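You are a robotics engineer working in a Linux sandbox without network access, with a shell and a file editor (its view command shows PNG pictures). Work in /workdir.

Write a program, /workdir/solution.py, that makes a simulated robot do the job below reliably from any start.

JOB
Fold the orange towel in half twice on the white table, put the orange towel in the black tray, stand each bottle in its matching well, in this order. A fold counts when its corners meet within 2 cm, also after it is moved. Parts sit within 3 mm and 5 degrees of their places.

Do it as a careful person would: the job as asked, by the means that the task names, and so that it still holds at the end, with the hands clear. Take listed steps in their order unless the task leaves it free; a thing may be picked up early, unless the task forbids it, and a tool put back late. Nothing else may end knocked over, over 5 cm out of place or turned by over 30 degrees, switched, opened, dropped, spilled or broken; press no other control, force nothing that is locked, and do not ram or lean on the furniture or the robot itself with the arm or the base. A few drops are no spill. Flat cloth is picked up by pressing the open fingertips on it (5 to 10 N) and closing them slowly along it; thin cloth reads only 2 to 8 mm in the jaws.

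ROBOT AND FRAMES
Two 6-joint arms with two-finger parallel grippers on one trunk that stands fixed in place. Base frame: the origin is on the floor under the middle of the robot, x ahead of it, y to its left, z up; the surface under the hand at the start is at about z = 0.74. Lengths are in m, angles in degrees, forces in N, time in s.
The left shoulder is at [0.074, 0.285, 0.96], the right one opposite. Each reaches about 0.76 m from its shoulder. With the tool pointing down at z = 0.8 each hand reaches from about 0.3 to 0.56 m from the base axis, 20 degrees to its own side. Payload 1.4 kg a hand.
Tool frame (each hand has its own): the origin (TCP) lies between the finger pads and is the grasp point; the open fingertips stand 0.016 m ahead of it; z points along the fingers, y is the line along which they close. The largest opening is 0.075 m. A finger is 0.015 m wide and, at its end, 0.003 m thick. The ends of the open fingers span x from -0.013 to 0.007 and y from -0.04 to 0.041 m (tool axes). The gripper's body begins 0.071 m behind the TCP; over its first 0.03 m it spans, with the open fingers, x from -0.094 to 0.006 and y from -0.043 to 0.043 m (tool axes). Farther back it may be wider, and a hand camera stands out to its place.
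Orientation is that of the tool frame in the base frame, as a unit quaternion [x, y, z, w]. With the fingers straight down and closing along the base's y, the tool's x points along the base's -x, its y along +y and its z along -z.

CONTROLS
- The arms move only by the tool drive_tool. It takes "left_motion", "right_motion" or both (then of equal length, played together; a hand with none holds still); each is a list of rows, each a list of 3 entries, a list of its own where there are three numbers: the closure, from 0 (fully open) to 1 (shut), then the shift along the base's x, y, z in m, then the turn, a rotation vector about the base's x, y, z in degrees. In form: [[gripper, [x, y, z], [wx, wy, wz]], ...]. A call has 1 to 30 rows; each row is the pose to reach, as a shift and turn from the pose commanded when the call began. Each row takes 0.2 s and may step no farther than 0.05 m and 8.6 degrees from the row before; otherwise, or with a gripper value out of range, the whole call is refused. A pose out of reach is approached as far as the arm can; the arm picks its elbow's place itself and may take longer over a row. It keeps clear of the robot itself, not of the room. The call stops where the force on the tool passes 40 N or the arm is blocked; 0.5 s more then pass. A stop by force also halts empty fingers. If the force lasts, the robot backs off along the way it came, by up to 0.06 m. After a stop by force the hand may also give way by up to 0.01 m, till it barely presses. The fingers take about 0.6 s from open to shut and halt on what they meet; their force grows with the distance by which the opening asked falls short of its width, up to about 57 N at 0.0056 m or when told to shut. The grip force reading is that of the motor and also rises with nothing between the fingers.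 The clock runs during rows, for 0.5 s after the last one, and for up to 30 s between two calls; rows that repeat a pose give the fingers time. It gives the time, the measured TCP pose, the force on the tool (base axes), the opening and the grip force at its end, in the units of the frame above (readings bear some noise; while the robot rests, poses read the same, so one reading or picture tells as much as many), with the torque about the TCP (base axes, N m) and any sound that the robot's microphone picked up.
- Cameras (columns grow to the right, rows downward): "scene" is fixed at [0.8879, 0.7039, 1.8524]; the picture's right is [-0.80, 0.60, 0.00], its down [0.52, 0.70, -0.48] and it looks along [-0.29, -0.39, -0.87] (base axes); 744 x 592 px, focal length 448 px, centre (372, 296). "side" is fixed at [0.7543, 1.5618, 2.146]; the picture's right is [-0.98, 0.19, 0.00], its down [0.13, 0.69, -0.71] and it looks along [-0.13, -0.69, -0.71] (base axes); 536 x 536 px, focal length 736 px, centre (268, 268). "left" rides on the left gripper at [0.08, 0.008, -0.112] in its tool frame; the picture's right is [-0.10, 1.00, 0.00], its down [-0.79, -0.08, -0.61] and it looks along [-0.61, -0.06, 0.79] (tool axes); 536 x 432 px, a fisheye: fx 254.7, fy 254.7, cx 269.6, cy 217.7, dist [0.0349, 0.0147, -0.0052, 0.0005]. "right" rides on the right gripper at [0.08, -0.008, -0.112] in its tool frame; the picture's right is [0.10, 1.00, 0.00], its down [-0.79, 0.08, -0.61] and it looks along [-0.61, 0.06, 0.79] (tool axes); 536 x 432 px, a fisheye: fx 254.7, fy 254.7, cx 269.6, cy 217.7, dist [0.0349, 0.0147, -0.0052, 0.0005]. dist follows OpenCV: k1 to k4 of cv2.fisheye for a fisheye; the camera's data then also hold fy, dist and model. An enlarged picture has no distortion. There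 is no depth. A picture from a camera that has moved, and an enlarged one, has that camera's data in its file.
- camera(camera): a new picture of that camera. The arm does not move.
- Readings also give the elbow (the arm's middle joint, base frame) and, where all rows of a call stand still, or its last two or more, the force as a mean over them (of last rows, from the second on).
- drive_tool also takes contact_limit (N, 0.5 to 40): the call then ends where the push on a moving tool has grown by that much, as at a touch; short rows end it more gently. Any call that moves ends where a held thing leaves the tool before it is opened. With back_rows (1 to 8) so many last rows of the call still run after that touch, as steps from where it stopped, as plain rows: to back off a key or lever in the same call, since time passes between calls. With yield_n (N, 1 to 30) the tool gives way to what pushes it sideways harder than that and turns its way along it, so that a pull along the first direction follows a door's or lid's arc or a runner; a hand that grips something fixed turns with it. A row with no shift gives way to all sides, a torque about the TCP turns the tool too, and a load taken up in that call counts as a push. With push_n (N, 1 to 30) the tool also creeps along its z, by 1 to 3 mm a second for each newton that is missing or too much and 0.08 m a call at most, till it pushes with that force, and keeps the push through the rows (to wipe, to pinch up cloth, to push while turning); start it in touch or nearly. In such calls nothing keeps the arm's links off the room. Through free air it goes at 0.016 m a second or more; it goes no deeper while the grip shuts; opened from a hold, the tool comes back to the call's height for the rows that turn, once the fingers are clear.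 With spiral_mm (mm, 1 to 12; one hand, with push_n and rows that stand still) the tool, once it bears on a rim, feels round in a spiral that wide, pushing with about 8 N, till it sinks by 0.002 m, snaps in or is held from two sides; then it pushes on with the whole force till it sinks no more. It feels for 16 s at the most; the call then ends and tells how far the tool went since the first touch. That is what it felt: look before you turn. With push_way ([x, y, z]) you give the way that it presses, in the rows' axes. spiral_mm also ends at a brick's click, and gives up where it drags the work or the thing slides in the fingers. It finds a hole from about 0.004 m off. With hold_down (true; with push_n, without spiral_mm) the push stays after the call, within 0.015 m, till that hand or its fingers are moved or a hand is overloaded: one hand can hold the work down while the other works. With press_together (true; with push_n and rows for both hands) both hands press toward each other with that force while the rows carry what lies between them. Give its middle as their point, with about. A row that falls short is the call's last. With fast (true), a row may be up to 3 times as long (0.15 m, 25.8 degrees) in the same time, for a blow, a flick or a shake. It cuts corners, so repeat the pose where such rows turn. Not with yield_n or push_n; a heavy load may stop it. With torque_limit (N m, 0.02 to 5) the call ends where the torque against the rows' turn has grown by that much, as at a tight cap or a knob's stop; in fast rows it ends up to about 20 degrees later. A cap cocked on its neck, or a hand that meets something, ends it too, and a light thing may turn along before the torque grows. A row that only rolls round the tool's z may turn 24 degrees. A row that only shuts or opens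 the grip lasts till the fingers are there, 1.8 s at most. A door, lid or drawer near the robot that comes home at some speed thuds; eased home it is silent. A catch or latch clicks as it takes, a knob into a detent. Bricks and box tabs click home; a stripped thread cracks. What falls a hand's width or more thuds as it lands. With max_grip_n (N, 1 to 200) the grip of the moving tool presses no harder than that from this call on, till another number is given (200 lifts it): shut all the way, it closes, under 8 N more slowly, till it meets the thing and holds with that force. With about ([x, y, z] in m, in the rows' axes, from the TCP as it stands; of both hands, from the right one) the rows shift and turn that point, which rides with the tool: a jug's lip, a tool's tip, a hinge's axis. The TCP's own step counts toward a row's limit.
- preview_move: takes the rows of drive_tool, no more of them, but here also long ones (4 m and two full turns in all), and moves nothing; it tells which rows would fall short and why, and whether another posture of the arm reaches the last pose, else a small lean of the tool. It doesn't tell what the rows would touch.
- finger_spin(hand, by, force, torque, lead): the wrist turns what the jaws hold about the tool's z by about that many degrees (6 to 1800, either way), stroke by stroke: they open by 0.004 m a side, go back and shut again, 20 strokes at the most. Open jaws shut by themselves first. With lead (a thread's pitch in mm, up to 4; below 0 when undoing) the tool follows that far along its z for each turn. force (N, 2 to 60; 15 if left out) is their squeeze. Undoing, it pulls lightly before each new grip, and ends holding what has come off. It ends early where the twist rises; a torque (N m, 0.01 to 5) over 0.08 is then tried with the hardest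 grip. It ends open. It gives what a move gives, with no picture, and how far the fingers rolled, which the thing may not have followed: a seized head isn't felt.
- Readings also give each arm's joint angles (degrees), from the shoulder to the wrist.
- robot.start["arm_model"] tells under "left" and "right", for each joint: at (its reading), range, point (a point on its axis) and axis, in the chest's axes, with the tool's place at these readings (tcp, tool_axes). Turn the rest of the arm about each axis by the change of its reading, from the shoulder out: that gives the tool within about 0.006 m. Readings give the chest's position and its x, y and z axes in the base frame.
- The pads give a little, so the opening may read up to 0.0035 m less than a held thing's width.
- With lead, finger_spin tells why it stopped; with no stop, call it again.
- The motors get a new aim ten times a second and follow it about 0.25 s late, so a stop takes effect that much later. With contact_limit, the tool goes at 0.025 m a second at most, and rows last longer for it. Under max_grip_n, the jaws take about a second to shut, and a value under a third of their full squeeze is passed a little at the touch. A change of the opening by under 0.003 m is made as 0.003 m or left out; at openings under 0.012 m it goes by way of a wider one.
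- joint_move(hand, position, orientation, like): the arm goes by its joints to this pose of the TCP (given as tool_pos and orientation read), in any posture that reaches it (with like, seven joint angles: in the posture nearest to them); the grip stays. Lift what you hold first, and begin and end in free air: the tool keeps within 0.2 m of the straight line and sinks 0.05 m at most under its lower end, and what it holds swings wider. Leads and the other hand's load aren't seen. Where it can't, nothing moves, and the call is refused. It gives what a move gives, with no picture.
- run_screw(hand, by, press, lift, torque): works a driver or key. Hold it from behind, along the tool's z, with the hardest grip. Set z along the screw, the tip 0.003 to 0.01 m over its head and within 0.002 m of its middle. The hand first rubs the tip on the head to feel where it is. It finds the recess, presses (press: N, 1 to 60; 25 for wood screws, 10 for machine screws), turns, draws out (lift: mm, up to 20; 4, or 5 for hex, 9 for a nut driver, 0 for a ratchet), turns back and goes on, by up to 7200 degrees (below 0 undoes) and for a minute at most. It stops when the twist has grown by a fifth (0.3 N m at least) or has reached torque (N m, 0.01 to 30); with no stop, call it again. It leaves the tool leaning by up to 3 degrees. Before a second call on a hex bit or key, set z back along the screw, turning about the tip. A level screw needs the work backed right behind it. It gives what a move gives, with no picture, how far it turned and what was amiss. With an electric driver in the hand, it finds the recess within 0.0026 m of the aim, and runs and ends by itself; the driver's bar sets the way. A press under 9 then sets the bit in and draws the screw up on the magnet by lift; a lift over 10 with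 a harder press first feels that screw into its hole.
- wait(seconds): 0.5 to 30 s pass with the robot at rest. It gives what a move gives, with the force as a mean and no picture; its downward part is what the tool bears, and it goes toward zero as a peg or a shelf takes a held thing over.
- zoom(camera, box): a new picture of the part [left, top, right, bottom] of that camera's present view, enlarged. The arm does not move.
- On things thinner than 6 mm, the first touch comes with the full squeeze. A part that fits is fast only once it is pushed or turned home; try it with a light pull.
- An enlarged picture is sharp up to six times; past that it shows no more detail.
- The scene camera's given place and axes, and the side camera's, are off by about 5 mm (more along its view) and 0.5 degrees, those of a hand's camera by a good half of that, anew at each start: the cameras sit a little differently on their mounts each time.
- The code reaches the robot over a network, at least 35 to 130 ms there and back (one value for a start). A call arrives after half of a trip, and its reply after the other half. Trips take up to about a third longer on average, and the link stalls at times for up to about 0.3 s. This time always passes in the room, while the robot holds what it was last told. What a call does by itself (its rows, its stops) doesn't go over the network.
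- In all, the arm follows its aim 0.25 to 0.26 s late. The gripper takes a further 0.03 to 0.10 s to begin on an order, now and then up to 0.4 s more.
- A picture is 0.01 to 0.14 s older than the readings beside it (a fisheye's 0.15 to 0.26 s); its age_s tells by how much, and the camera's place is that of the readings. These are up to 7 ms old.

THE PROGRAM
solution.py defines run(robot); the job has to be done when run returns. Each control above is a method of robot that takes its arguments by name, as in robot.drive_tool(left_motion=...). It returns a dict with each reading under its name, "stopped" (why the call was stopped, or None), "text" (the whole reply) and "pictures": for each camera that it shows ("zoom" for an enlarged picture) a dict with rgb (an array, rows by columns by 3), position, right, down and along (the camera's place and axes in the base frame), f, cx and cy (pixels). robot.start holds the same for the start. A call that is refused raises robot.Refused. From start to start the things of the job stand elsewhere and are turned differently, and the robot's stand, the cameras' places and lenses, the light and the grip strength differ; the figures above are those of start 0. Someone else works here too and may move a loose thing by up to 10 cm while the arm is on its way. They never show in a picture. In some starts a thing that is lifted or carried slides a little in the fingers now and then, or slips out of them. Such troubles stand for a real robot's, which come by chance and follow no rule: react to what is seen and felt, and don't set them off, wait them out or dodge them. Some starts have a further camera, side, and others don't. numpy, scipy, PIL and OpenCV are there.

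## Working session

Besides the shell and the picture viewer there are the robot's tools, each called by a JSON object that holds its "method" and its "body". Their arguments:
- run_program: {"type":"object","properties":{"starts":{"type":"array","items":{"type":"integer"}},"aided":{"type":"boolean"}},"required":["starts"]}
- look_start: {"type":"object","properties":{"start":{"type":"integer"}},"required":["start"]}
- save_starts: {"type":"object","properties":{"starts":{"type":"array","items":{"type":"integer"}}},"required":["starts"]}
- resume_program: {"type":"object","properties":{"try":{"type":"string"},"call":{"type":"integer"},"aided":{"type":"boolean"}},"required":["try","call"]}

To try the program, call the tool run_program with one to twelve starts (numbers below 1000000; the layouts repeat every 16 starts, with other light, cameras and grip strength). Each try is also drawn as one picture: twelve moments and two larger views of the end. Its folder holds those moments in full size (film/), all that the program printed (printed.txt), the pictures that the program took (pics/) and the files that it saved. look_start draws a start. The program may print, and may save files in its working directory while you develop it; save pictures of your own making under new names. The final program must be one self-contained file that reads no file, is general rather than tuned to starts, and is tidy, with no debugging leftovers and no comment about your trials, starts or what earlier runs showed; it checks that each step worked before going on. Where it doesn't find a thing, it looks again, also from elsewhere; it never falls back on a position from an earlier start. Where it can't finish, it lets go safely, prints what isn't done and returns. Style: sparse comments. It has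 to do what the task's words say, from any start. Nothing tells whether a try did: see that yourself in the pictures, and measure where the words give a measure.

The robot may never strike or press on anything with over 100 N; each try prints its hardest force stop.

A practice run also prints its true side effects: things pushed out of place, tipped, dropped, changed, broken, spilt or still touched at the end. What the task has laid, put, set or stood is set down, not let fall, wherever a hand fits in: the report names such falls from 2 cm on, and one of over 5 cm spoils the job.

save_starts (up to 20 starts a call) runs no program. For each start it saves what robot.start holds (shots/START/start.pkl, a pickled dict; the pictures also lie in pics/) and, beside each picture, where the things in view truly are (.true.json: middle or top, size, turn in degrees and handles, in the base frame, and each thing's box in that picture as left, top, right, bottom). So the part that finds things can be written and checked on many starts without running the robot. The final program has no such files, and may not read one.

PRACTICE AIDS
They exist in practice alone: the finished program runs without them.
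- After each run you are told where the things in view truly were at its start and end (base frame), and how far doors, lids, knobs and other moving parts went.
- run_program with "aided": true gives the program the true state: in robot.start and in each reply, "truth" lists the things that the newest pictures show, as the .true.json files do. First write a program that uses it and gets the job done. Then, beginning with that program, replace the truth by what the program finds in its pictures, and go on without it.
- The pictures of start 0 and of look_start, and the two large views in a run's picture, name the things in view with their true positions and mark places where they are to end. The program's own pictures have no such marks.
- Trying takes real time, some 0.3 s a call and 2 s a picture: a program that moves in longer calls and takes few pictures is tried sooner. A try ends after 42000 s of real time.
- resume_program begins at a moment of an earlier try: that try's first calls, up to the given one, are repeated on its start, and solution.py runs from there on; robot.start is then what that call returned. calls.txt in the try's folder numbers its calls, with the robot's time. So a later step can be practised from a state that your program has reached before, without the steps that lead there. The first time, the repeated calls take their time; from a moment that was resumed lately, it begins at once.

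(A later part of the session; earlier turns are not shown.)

View /tmp/m_scene_0.png

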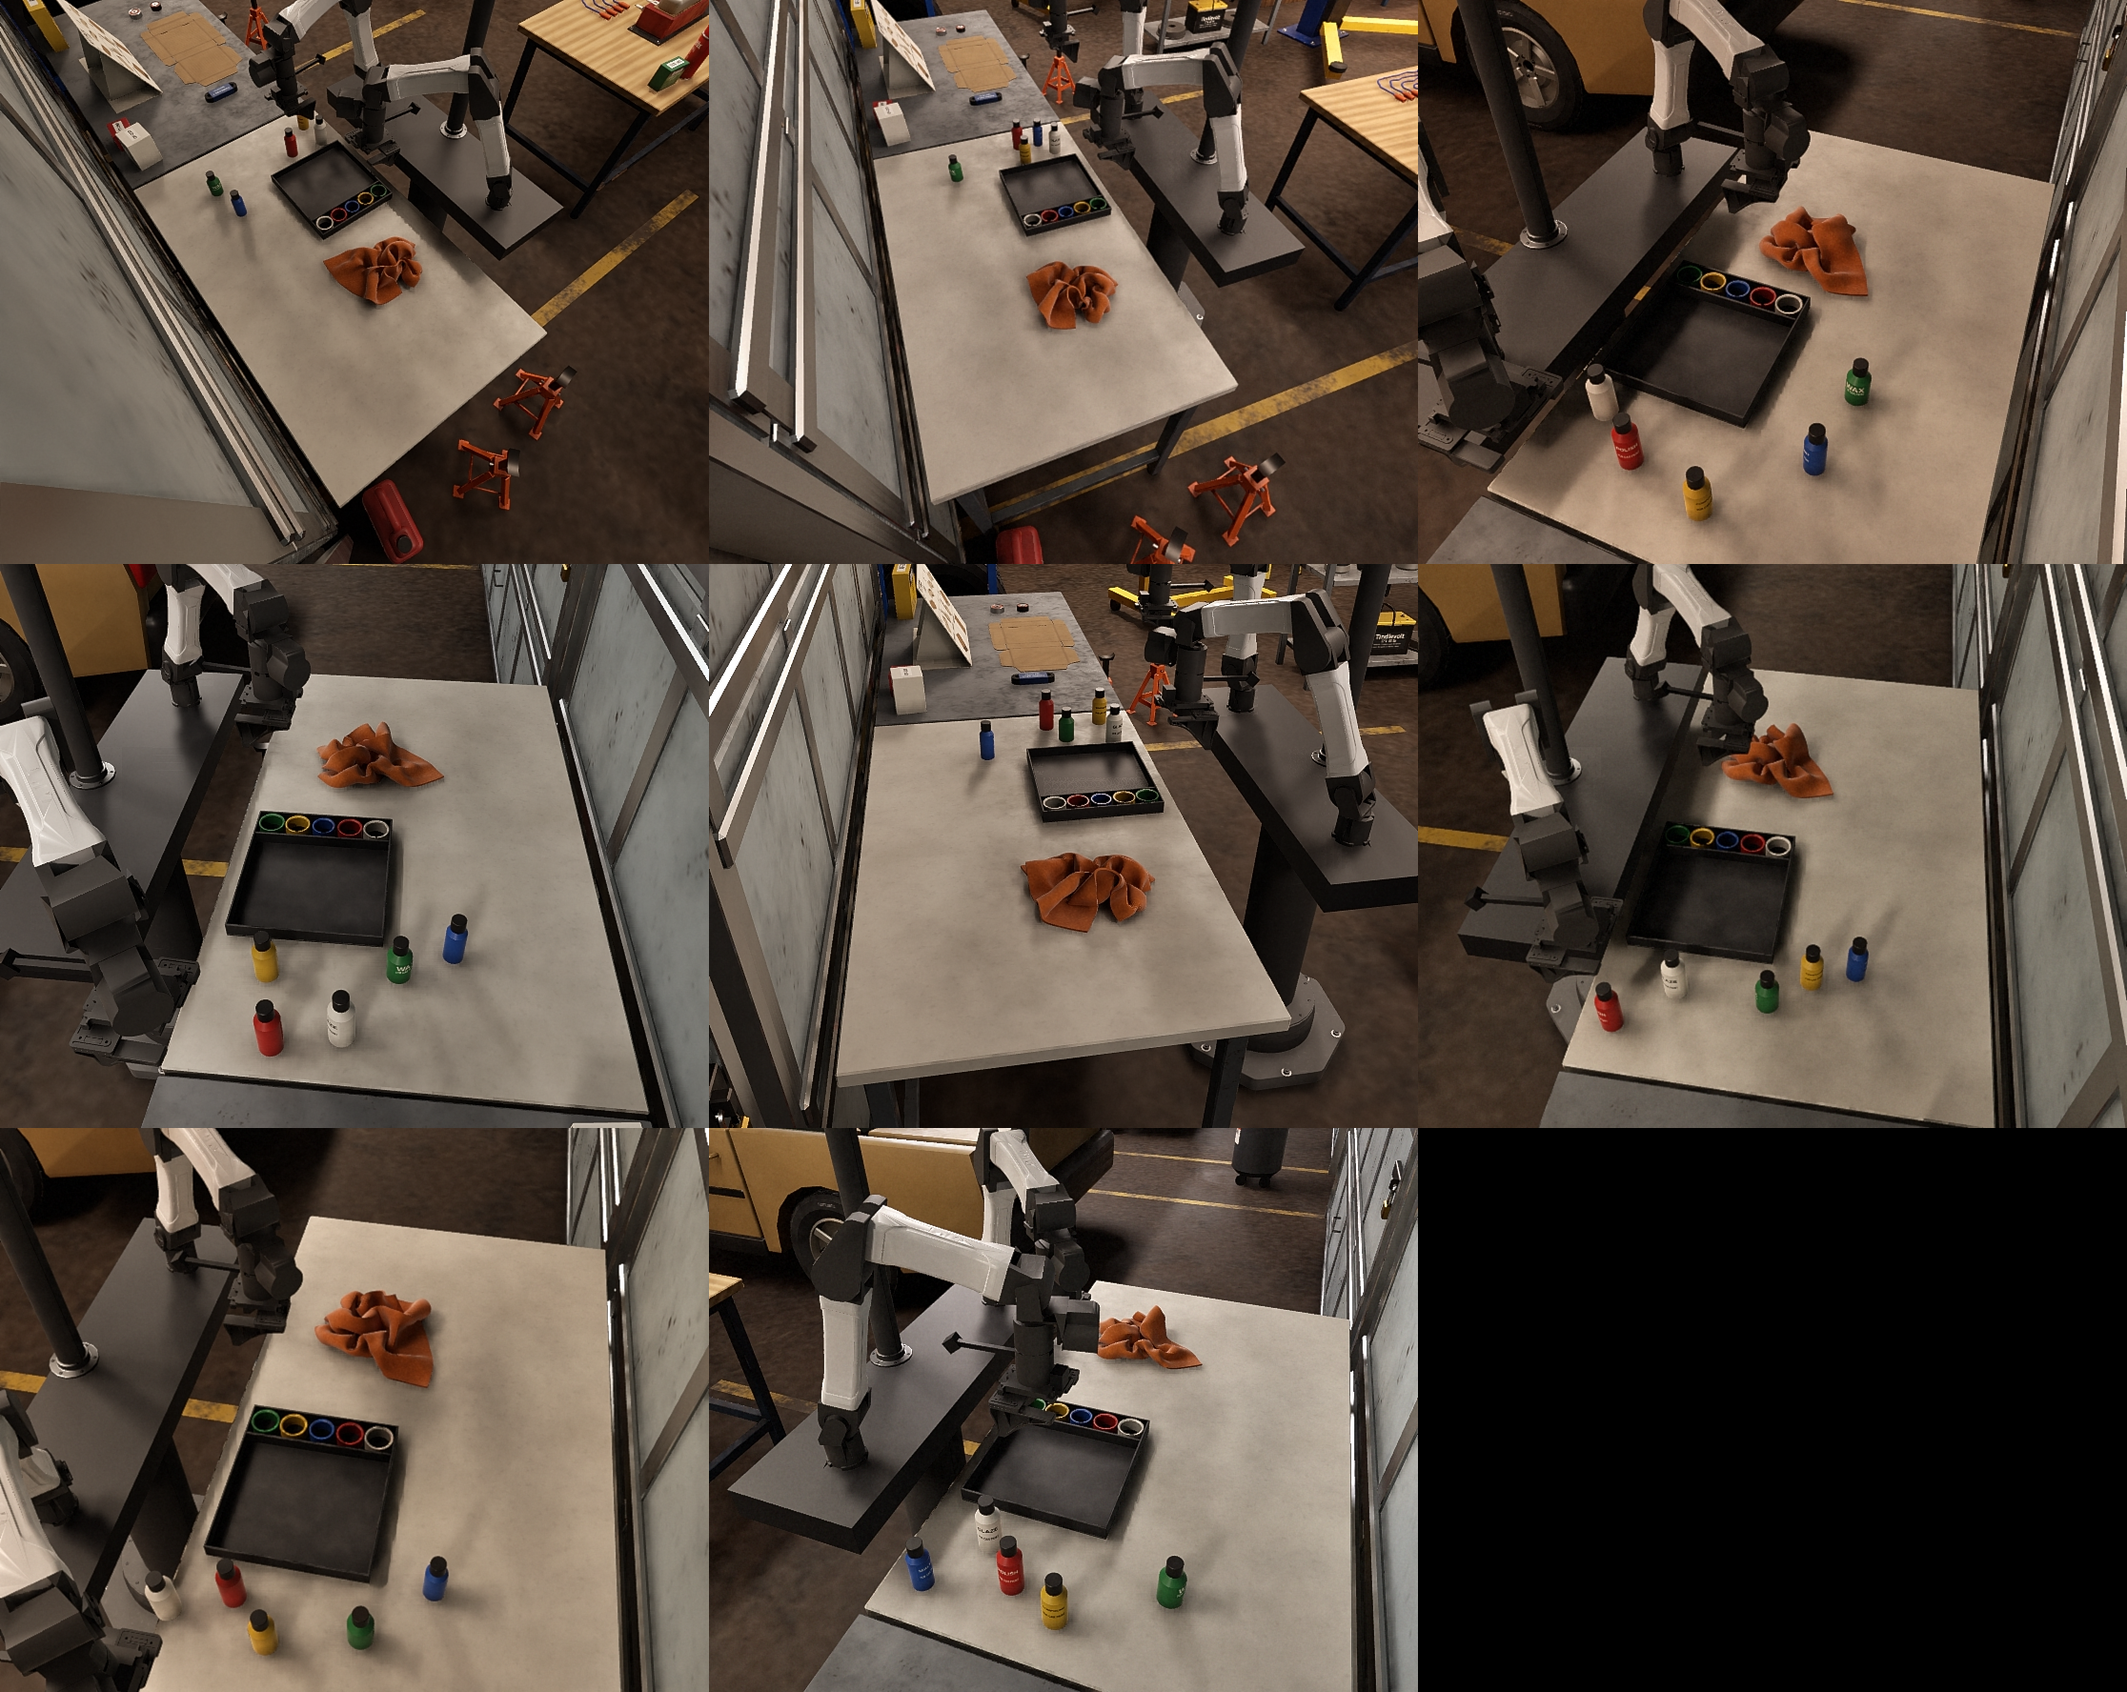

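View /tmp/m_scene_1.png

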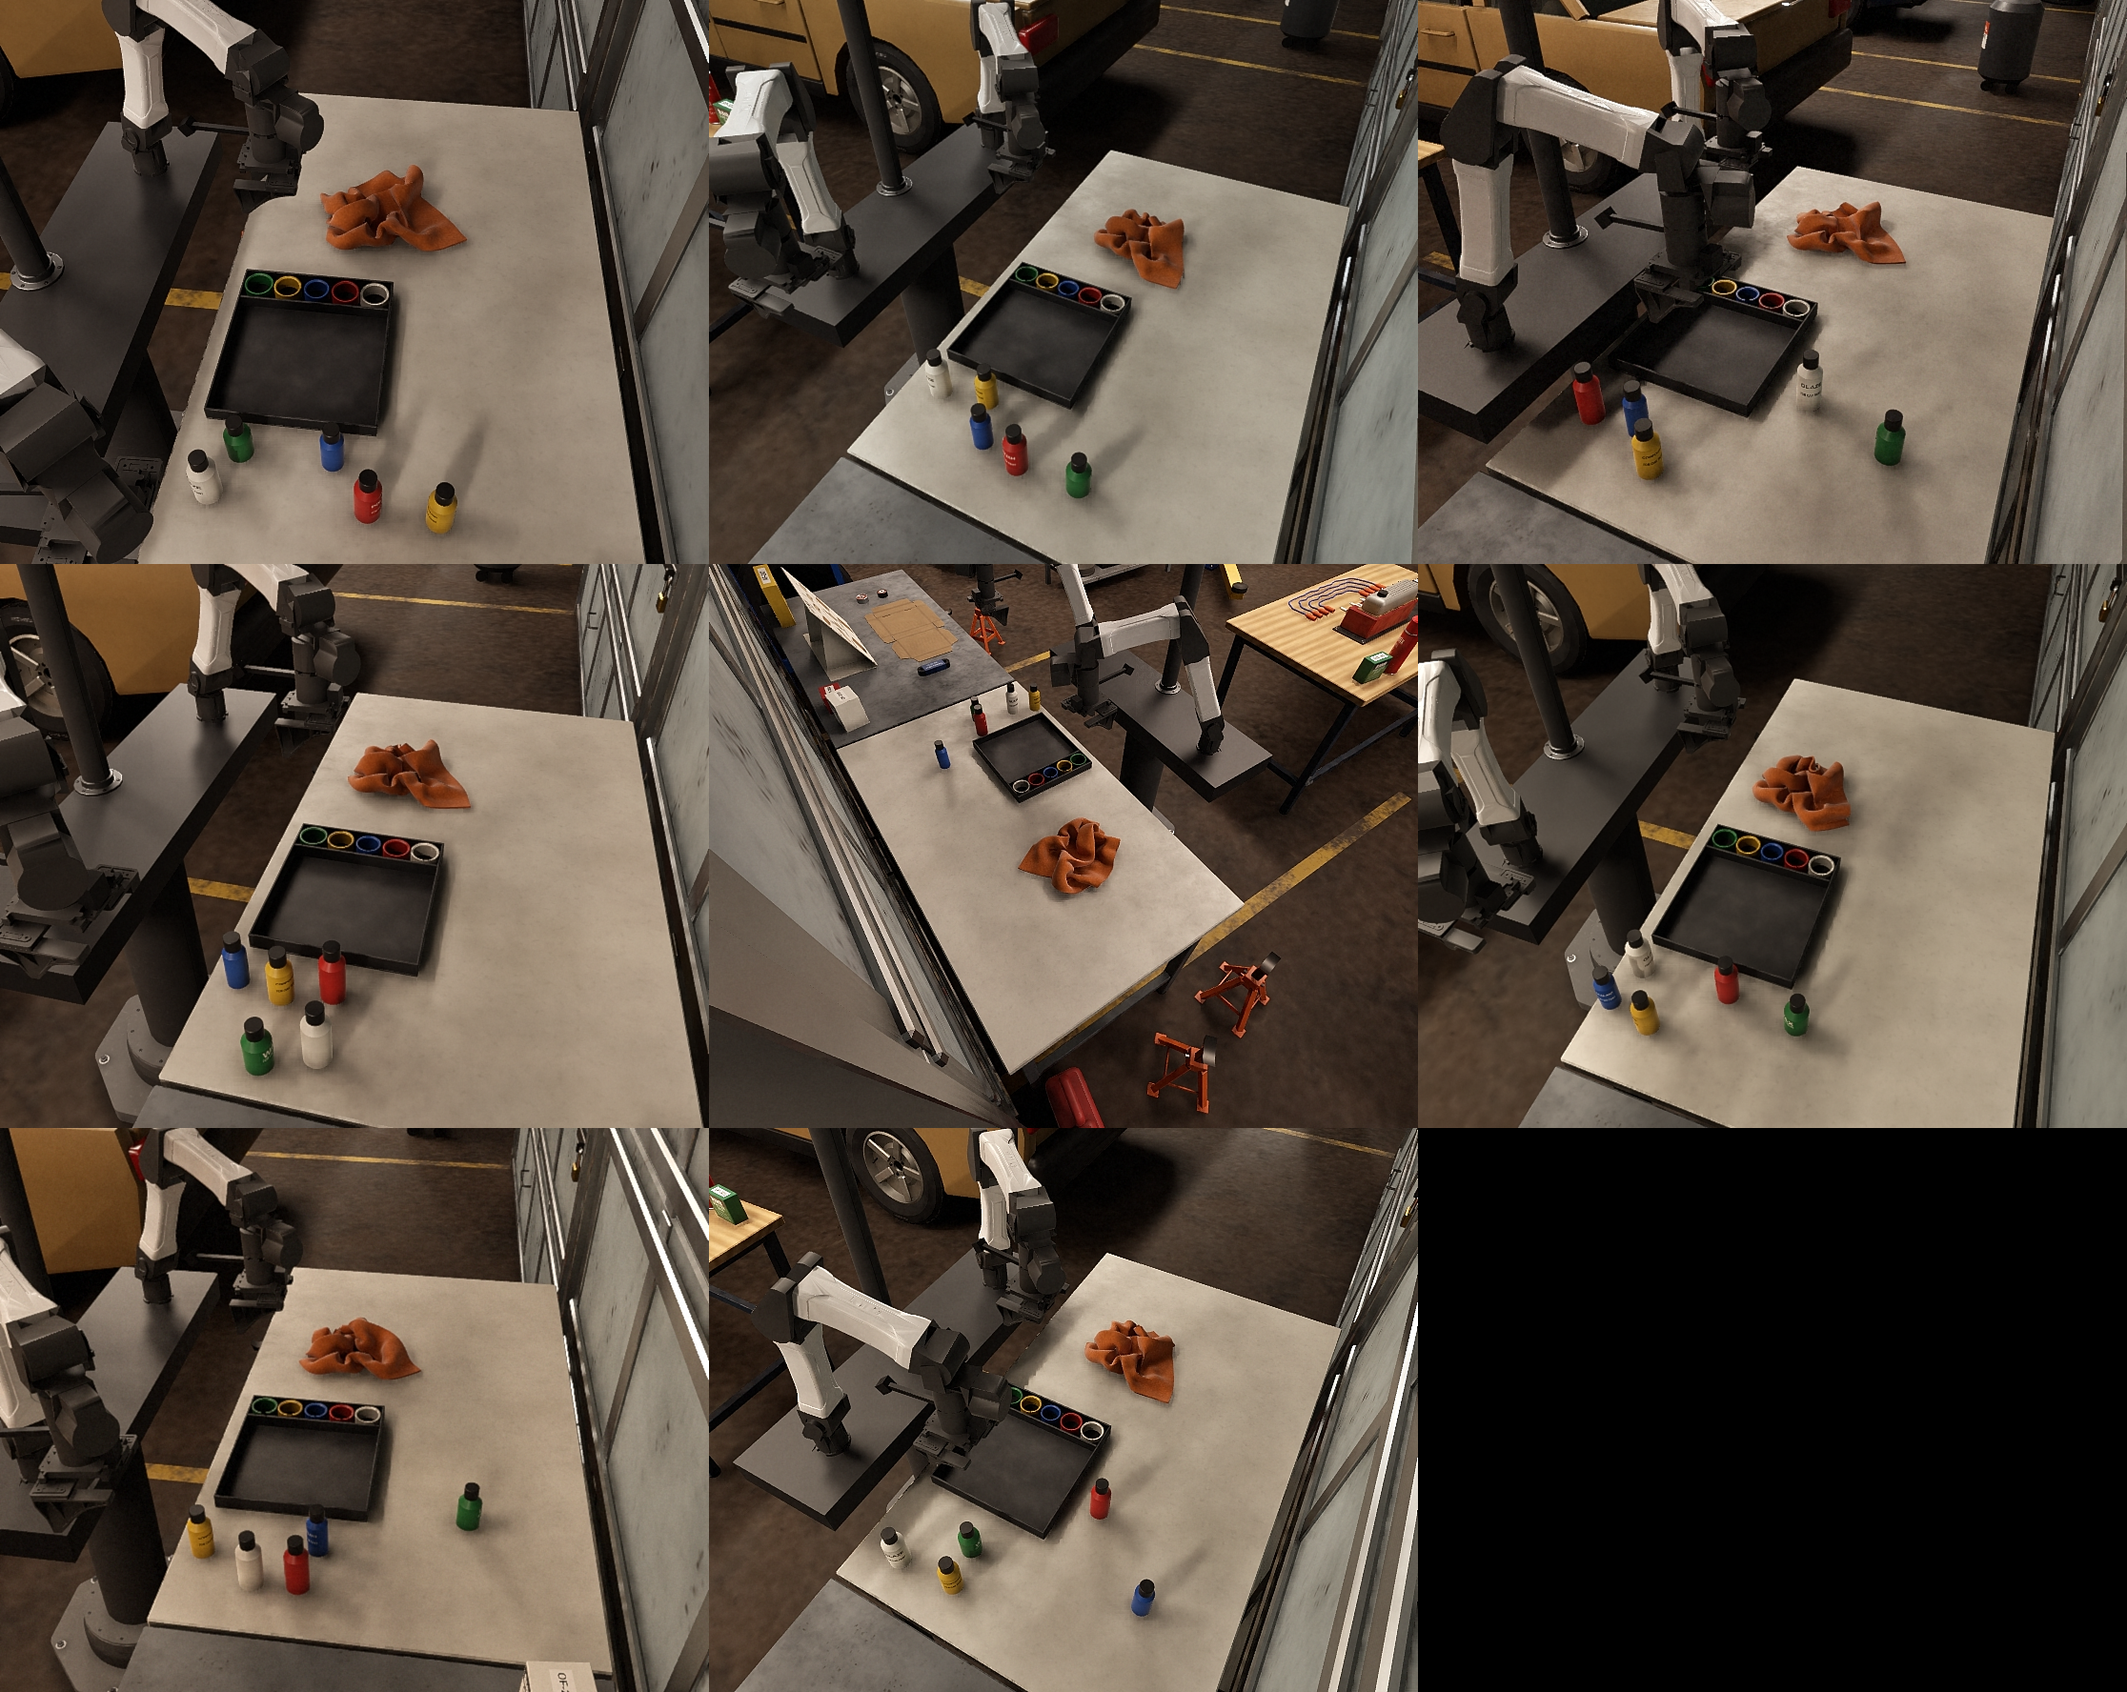

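```bash
mkdir -p /workdir/dev && cd /workdir && cat > solution.py <<'EOF'
import numpy as np, time, os, json
from scipy.spatial.transform import Rotation as Rot
def proj(p, P):
    d=np.asarray(P)-p['position']
    return np.array([p['cx']+p['f']*(d@p['right'])/(d@p['along']), p['cy']+p['f']*(d@p['down'])/(d@p['along'])])
def run(robot):
    s=robot.start
    print(os.getcwd(), os.listdir('.'))
    print(s['truth'])
    sc=s['pictures']['scene']
    T={t['name']:t for t in (s['truth']['things'] if isinstance(s['truth'],dict) else s['truth'])}
    def zoom(P,h):
        c=proj(sc,P); t=time.time()
        r=robot.zoom(camera='scene',box=[int(c[0]-h),int(c[1]-h),int(c[0]+h),int(c[1]+h)])
        print('zoom',time.time()-t,list(r.keys()),{k:(v if k!='rgb' else v.shape) for k,v in r['pictures']['zoom'].items()}); print(r['text'])
    zoom(T['orange towel']['centre'],90)
    c=np.array(T['black tray']['centre'])
    zoom(c+[0,0.125,0],80)
    zoom(T['polish bottle']['centre'],70)
    t=time.time()
    r=robot.drive_tool(left_motion=[[0,[0.01*i,0.02*i,0],[0,0,0]] for i in range(1,11)])
    print(time.time()-t,list(r.keys()),list(r['pictures'])); print(r['text'])
    t=time.time()
    r=robot.preview_move(left_motion=[[0,[0.4,0.02,-0.1],[0,0,0]]])
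    print(time.time()-t,list(r.keys())); print(r['text'])
    t=time.time()
    r=robot.wait(seconds=2)
    print(time.time()-t,list(r.keys())); print(r['text'])
    t=time.time()
    r=robot.camera(camera='left')
    print(time.time()-t,list(r.keys())); print(r['text'])
    r=robot.zoom(camera='left',box=[150,80,390,280])
    print({k:(v if k!='rgb' else v.shape) for k,v in r['pictures']['zoom'].items()}); print(r['text'])
EOF
```

```text
(no output)
```

{"method": "run_program", "body": {"starts": [3], "aided": true}}

```text
start 3: the program ran to its end; ended at 6 s after 8 calls; force stops 0; side effects: none; picture: runs/002_start3/film.png
truly, at the start (base frame, m): orange towel middle [0.486, 0.254, 0.76], its own corners [[0.396, 0.308, 0.743], [0.38, 0.19, 0.743], [0.67, 0.215, 0.745], [0.472, 0.356, 0.745]], 33% lying open; white table top [0.6, 0.065, 0.74], turned -90.0 degrees; black tray top [0.42, -0.158, 0.744], turned -90.0 degrees; glaze bottle middle [0.506, -0.456, 0.795], turned -60.0 degrees; polish bottle middle [0.4, -0.483, 0.795], turned 138.0 degrees; sealant bottle middle [0.682, -0.286, 0.79], turned 160.0 degrees; compound bottle middle [0.368, -0.352, 0.79], turned 158.0 degrees; wax bottle middle [0.59, -0.333, 0.785], turned 37.0 degrees; black tray middle [0.42, -0.125, 0.755], turned -90.0 degrees; timing belt middle [0.48, -0.785, 0.751], turned 0.0 degrees; brown kit box lid flap middle [0.435, -0.891, 0.741], turned to 0.0 degrees (shut 90.0, open 0.0)
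truly, at the end (base frame, m): orange towel middle [0.486, 0.254, 0.76], its own corners [[0.396, 0.308, 0.743], [0.38, 0.19, 0.743], [0.67, 0.215, 0.745], [0.472, 0.356, 0.745]], 33% lying open; white table top [0.6, 0.065, 0.74], turned -90.0 degrees; black tray top [0.42, -0.158, 0.744], turned -90.0 degrees; glaze bottle middle [0.506, -0.456, 0.795], turned -60.0 degrees; polish bottle middle [0.4, -0.483, 0.795], turned 138.0 degrees; sealant bottle middle [0.682, -0.286, 0.79], turned 160.0 degrees; compound bottle middle [0.368, -0.352, 0.79], turned 158.0 degrees; wax bottle middle [0.59, -0.333, 0.785], turned 37.0 degrees; timing belt middle [0.48, -0.785, 0.751], turned 0.0 degrees; brown kit box lid flap middle [0.435, -0.891, 0.741], turned to 0.0 degrees (shut 90.0, open 0.0); black tray middle [0.42, -0.125, 0.755], turned -90.0 degrees
truly, parts that move: brown kit box lid flap turns from 90 (shut) to 0 (open) degrees: 0 at the start, 0 to 0 on the way, 0 at the end
 0.03]
left_width: 0.075
left_grasp_force: 0.0
left_joint angles: [9.3, 18.7, 0.0, 87.2, 72.9, 90.3, 9.2]
left_elbow: [0.1629, 0.283, 1.2101]
right_tool_pos: [0.2539, -0.5913, 0.96]
right_orientation: [0.002, 1.0, -0.01, -0.003]
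right_contact_force: [-0.4, -0.4, 0.4]
right_wrist_torque: [-0.01, -0.01, -0.01]
right_width: 0.075
right_grasp_force: 0.0
right_joint angles: [-50.4, 22.5, 0.0, 82.1, 74.7, 90.9, -50.2]
right_elbow: [0.137, -0.3929, 1.2042]
left joints allow a turn about the tool's z of: [130.0, -110.0]
chest position: [0.0001, -0.0001, 0.9599]
chest axes: [[1.0, 0.0, 0.0], [0.0, 1.0, 0.0], [0.0, 0.0, 1.0]]
0.1123955249786377 ['stopped', 'text', 'left hand would fall short', 'truth', 'pictures']
left hand would fall short: row 1 (row 1: joint 4 at its end (1 is at the shoulder); short by 0.28 m and 0.0 degrees; no clear posture reaches the last pose from here)
1.210745096206665 ['stopped', 'text', 'time', 'left_tool_pos', 'left_orientation', 'left_contact_force', 'left_mean force', 'left_wrist_torque', 'left_width', 'left_grasp_force', 'left_joint angles', 'left_elbow', 'right_tool_pos', 'right_orientation', 'right_contact_force', 'right_mean force', 'right_wrist_torque', 'right_width', 'right_grasp_force', 'right_joint angles', 'right_elbow', 'chest position', 'chest axes', 'truth', 'pictures']
time: 5.6
left_tool_pos: [0.3735, 0.2429, 0.9595]
left_orientation: [0.001, 1.0, 0.001, 0.011]
left_contact_force: [-1.1, -0.8, -0.5]
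left_mean force: [-1.22, -0.21, -0.73]
left_wrist_torque: [0.06, -0.06, 0.02]
left_width: 0.075
left_grasp_force: 0.0
left_joint angles: [9.2, 18.7, 0.0, 87.2, 72.8, 90.3, 9.2]
left_elbow: [0.1629, 0.283, 1.2101]
right_tool_pos: [0.2539, -0.5913, 0.96]
right_orientation: [0.002, 1.0, -0.01, -0.003]
right_contact_force: [0.6, 0.4, 0.6]
right_mean force: [-0.13, -0.08, -0.04]
right_wrist_torque: [0.02, 0.01, 0.03]
right_width: 0.075
right_grasp_force: 0.2
right_joint angles: [-50.4, 22.5, 0.0, 82.1, 74.7, 90.9, -50.2]
right_elbow: [0.137, -0.3929, 1.2042]
chest position: [0.0001, -0.0001, 0.9599]
chest axes: [[1.0, 0.0, 0.0], [0.0, 1.0, 0.0], [0.0, 0.0, 1.0]]
0.7637324333190918 ['stopped', 'text', 'taken', 'truth', 'pictures']
taken
{'position': array([0.2909, 0.2509, 1.0684]), 'right': array([0.0994, 0.995 , 0.003 ]), 'down': array([ 0.7713, -0.079 ,  0.6316]), 'along': array([ 0.6287, -0.0606, -0.7753]), 'f': 481.3, 'cx': 266.8, 'cy': 357.3, 'age_s': 0.245, 'rgb': (536, 536, 3)}
1.89 times; it has an f, cx and cy of its own
```

```bash
cd /workdir; ls -R runs/002_start3 | head -60; cat runs/002_start3/calls.txt | cut -c1-200; head -c 600 runs/002_start3/printed.txt; grep -n -A3 '^zoom' runs/002_start3/printed.txt | cut -c1-500; grep -A4 "^[0-9.]* \['stopped', 'text', 'time'" runs/002_start3/printed.txt | head -5 | cut -c1-700
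```

```text
runs/002_start3:
calls.txt
film
film.png
pics
printed.txt
solution.py

runs/002_start3/film:
00_0s.png
01_0s.png
02_0s.png
03_6s.png
04_6s.png
05_6s.png
06_6s.png
07_6s.png
08_6s.png
09_6s.png
10_6s.png
11_6s.png

runs/002_start3/pics:
000_left.json
000_left.png
000_right.json
000_right.png
000_scene.json
000_scene.png
000_side.json
000_side.png
001_zoom.json
001_zoom.png
002_zoom.json
002_zoom.png
003_zoom.json
003_zoom.png
008_left.json
008_left.png
009_zoom.json
009_zoom.png
1 0.1 s zoom
2 0.2 s zoom
3 0.3 s zoom
4 2.9 s drive_tool
5 3.0 s preview_move
6 5.6 s wait
7 5.7 s camera
8 5.7 s zoom
/workdir/runs/002_start3 ['.link', 'solution.py', 'printed.txt', 'pics']
[{'name': 'orange towel', 'centre': [0.486, 0.254, 0.76], 'corners': [[0.404, 0.165, 0.743], [0.67, 0.215, 0.745], [0.536, 0.357, 0.751], [0.364, 0.294, 0.743]], 'top_z': 0.806, 'own_corners': [[0.396, 0.308, 0.743], [0.38, 0.19, 0.743], [0.67, 0.215, 0.745], [0.472, 0.356, 0.745]], 'lies_open': 0.33}, {'name': 'white table', 'top': [0.6, 0.065, 0.74], 'size': [1.19, 0.71], 'yaw': -90.0}, {'name': 'black tray', 'top': [0.42, -0.158, 0.744], 'size': [0.232, 0.268], 'yaw': -90.0}, {'name': 'glaze bottle', 'centre': [0.506, 3:zoom 0.548468828201294 ['stopped', 'text', '3.29 times; it has an f, cx and cy of its own', 'truth', 'pictures'] {'position': array([ 0.5742, -0.9543,  1.6474]), 'right': array([0.9955, 0.0946, 0.    ]), 'down': array([ 0.0656, -0.69  , -0.7208]), 'along': array([-0.0682,  0.7176, -0.6931]), 'f': 2180.7, 'cx': 335.8, 'cy': 592.0, 'age_s': 0.056, 'rgb': (592, 744, 3)}
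4-3.29 times; it has an f, cx and cy of its own
5:zoom 0.4629530906677246 ['stopped', 'text', '3.70 times; it has an f, cx and cy of its own', 'truth', 'pictures'] {'position': array([ 0.5742, -0.9543,  1.6474]), 'right': array([0.9955, 0.0946, 0.    ]), 'down': array([ 0.0656, -0.69  , -0.7208]), 'along': array([-0.0682,  0.7176, -0.6931]), 'f': 2453.3, 'cx': 490.4, 'cy': 344.1, 'age_s': 0.046, 'rgb': (592, 744, 3)}
6-3.70 times; it has an f, cx and cy of its own
7:zoom 0.4779951572418213 ['stopped', 'text', '4.23 times; it has an f, cx and cy of its own', 'truth', 'pictures'] {'position': array([ 0.5742, -0.9543,  1.6474]), 'right': array([0.9955, 0.0946, 0.    ]), 'down': array([ 0.0656, -0.69  , -0.7208]), 'along': array([-0.0682,  0.7176, -0.6931]), 'f': 2803.8, 'cx': 756.8, 'cy': -528.6, 'age_s': 0.045, 'rgb': (592, 744, 3)}
8-4.23 times; it has an f, cx and cy of its own
9-1.2869079113006592 ['stopped', 'text', 'time', 'left_tool_pos', 'left_orientation', 'left_contact_force', 'left_wrist_torque', 'left_width', 'left_grasp_force', 'left_joint angles', 'left_elbow', 'right_tool_pos', 'right_orientation', 'right_contact_force', 'right_wrist_torque', 'right_width', 'right_grasp_force', 'right_joint angles', 'right_elbow', "left joints allow a turn about the tool's z of", 'chest position', 'chest axes', 'truth', 'pictures'] []
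10-time: 2.9
1.2869079113006592 ['stopped', 'text', 'time', 'left_tool_pos', 'left_orientation', 'left_contact_force', 'left_wrist_torque', 'left_width', 'left_grasp_force', 'left_joint angles', 'left_elbow', 'right_tool_pos', 'right_orientation', 'right_contact_force', 'right_wrist_torque', 'right_width', 'right_grasp_force', 'right_joint angles', 'right_elbow', "left joints allow a turn about the tool's z of", 'chest position', 'chest axes', 'truth', 'pictures'] []
time: 2.9
left_tool_pos: [0.3732, 0.2424, 0.9594]
left_orientation: [0.001, 1.0, 0.001, 0.011]
left_contact_force: [-3.4, -0.4, -0.2]
```

```bash
cd /workdir; cat > dev/mont.py <<'EOF'
import sys
from PIL import Image, ImageDraw
# usage: mont.py out cols cellwidth files...
out,cols,cw=sys.argv[1],int(sys.argv[2]),int(sys.argv[3]); fs=sys.argv[4:]
ims=[Image.open(f).convert('RGB') for f in fs]
ims=[im.resize((cw,int(im.size[1]*cw/im.size[0])),Image.LANCZOS) for im in ims]
ch=max(im.size[1] for im in ims); rows=(len(ims)+cols-1)//cols
M=Image.new('RGB',(cw*cols,ch*rows))
for k,(im,f) in enumerate(zip(ims,fs)):
    ImageDraw.Draw(im).text((3,3),f.split('/')[-1][:-4],fill=(0,255,255))
    M.paste(im,((k%cols)*cw,(k//cols)*ch))
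M.save(out)
EOF
python3 dev/mont.py /tmp/m.png 2 744 runs/002_start3/pics/00[1239]_zoom.png
```

```text
(no output)
```

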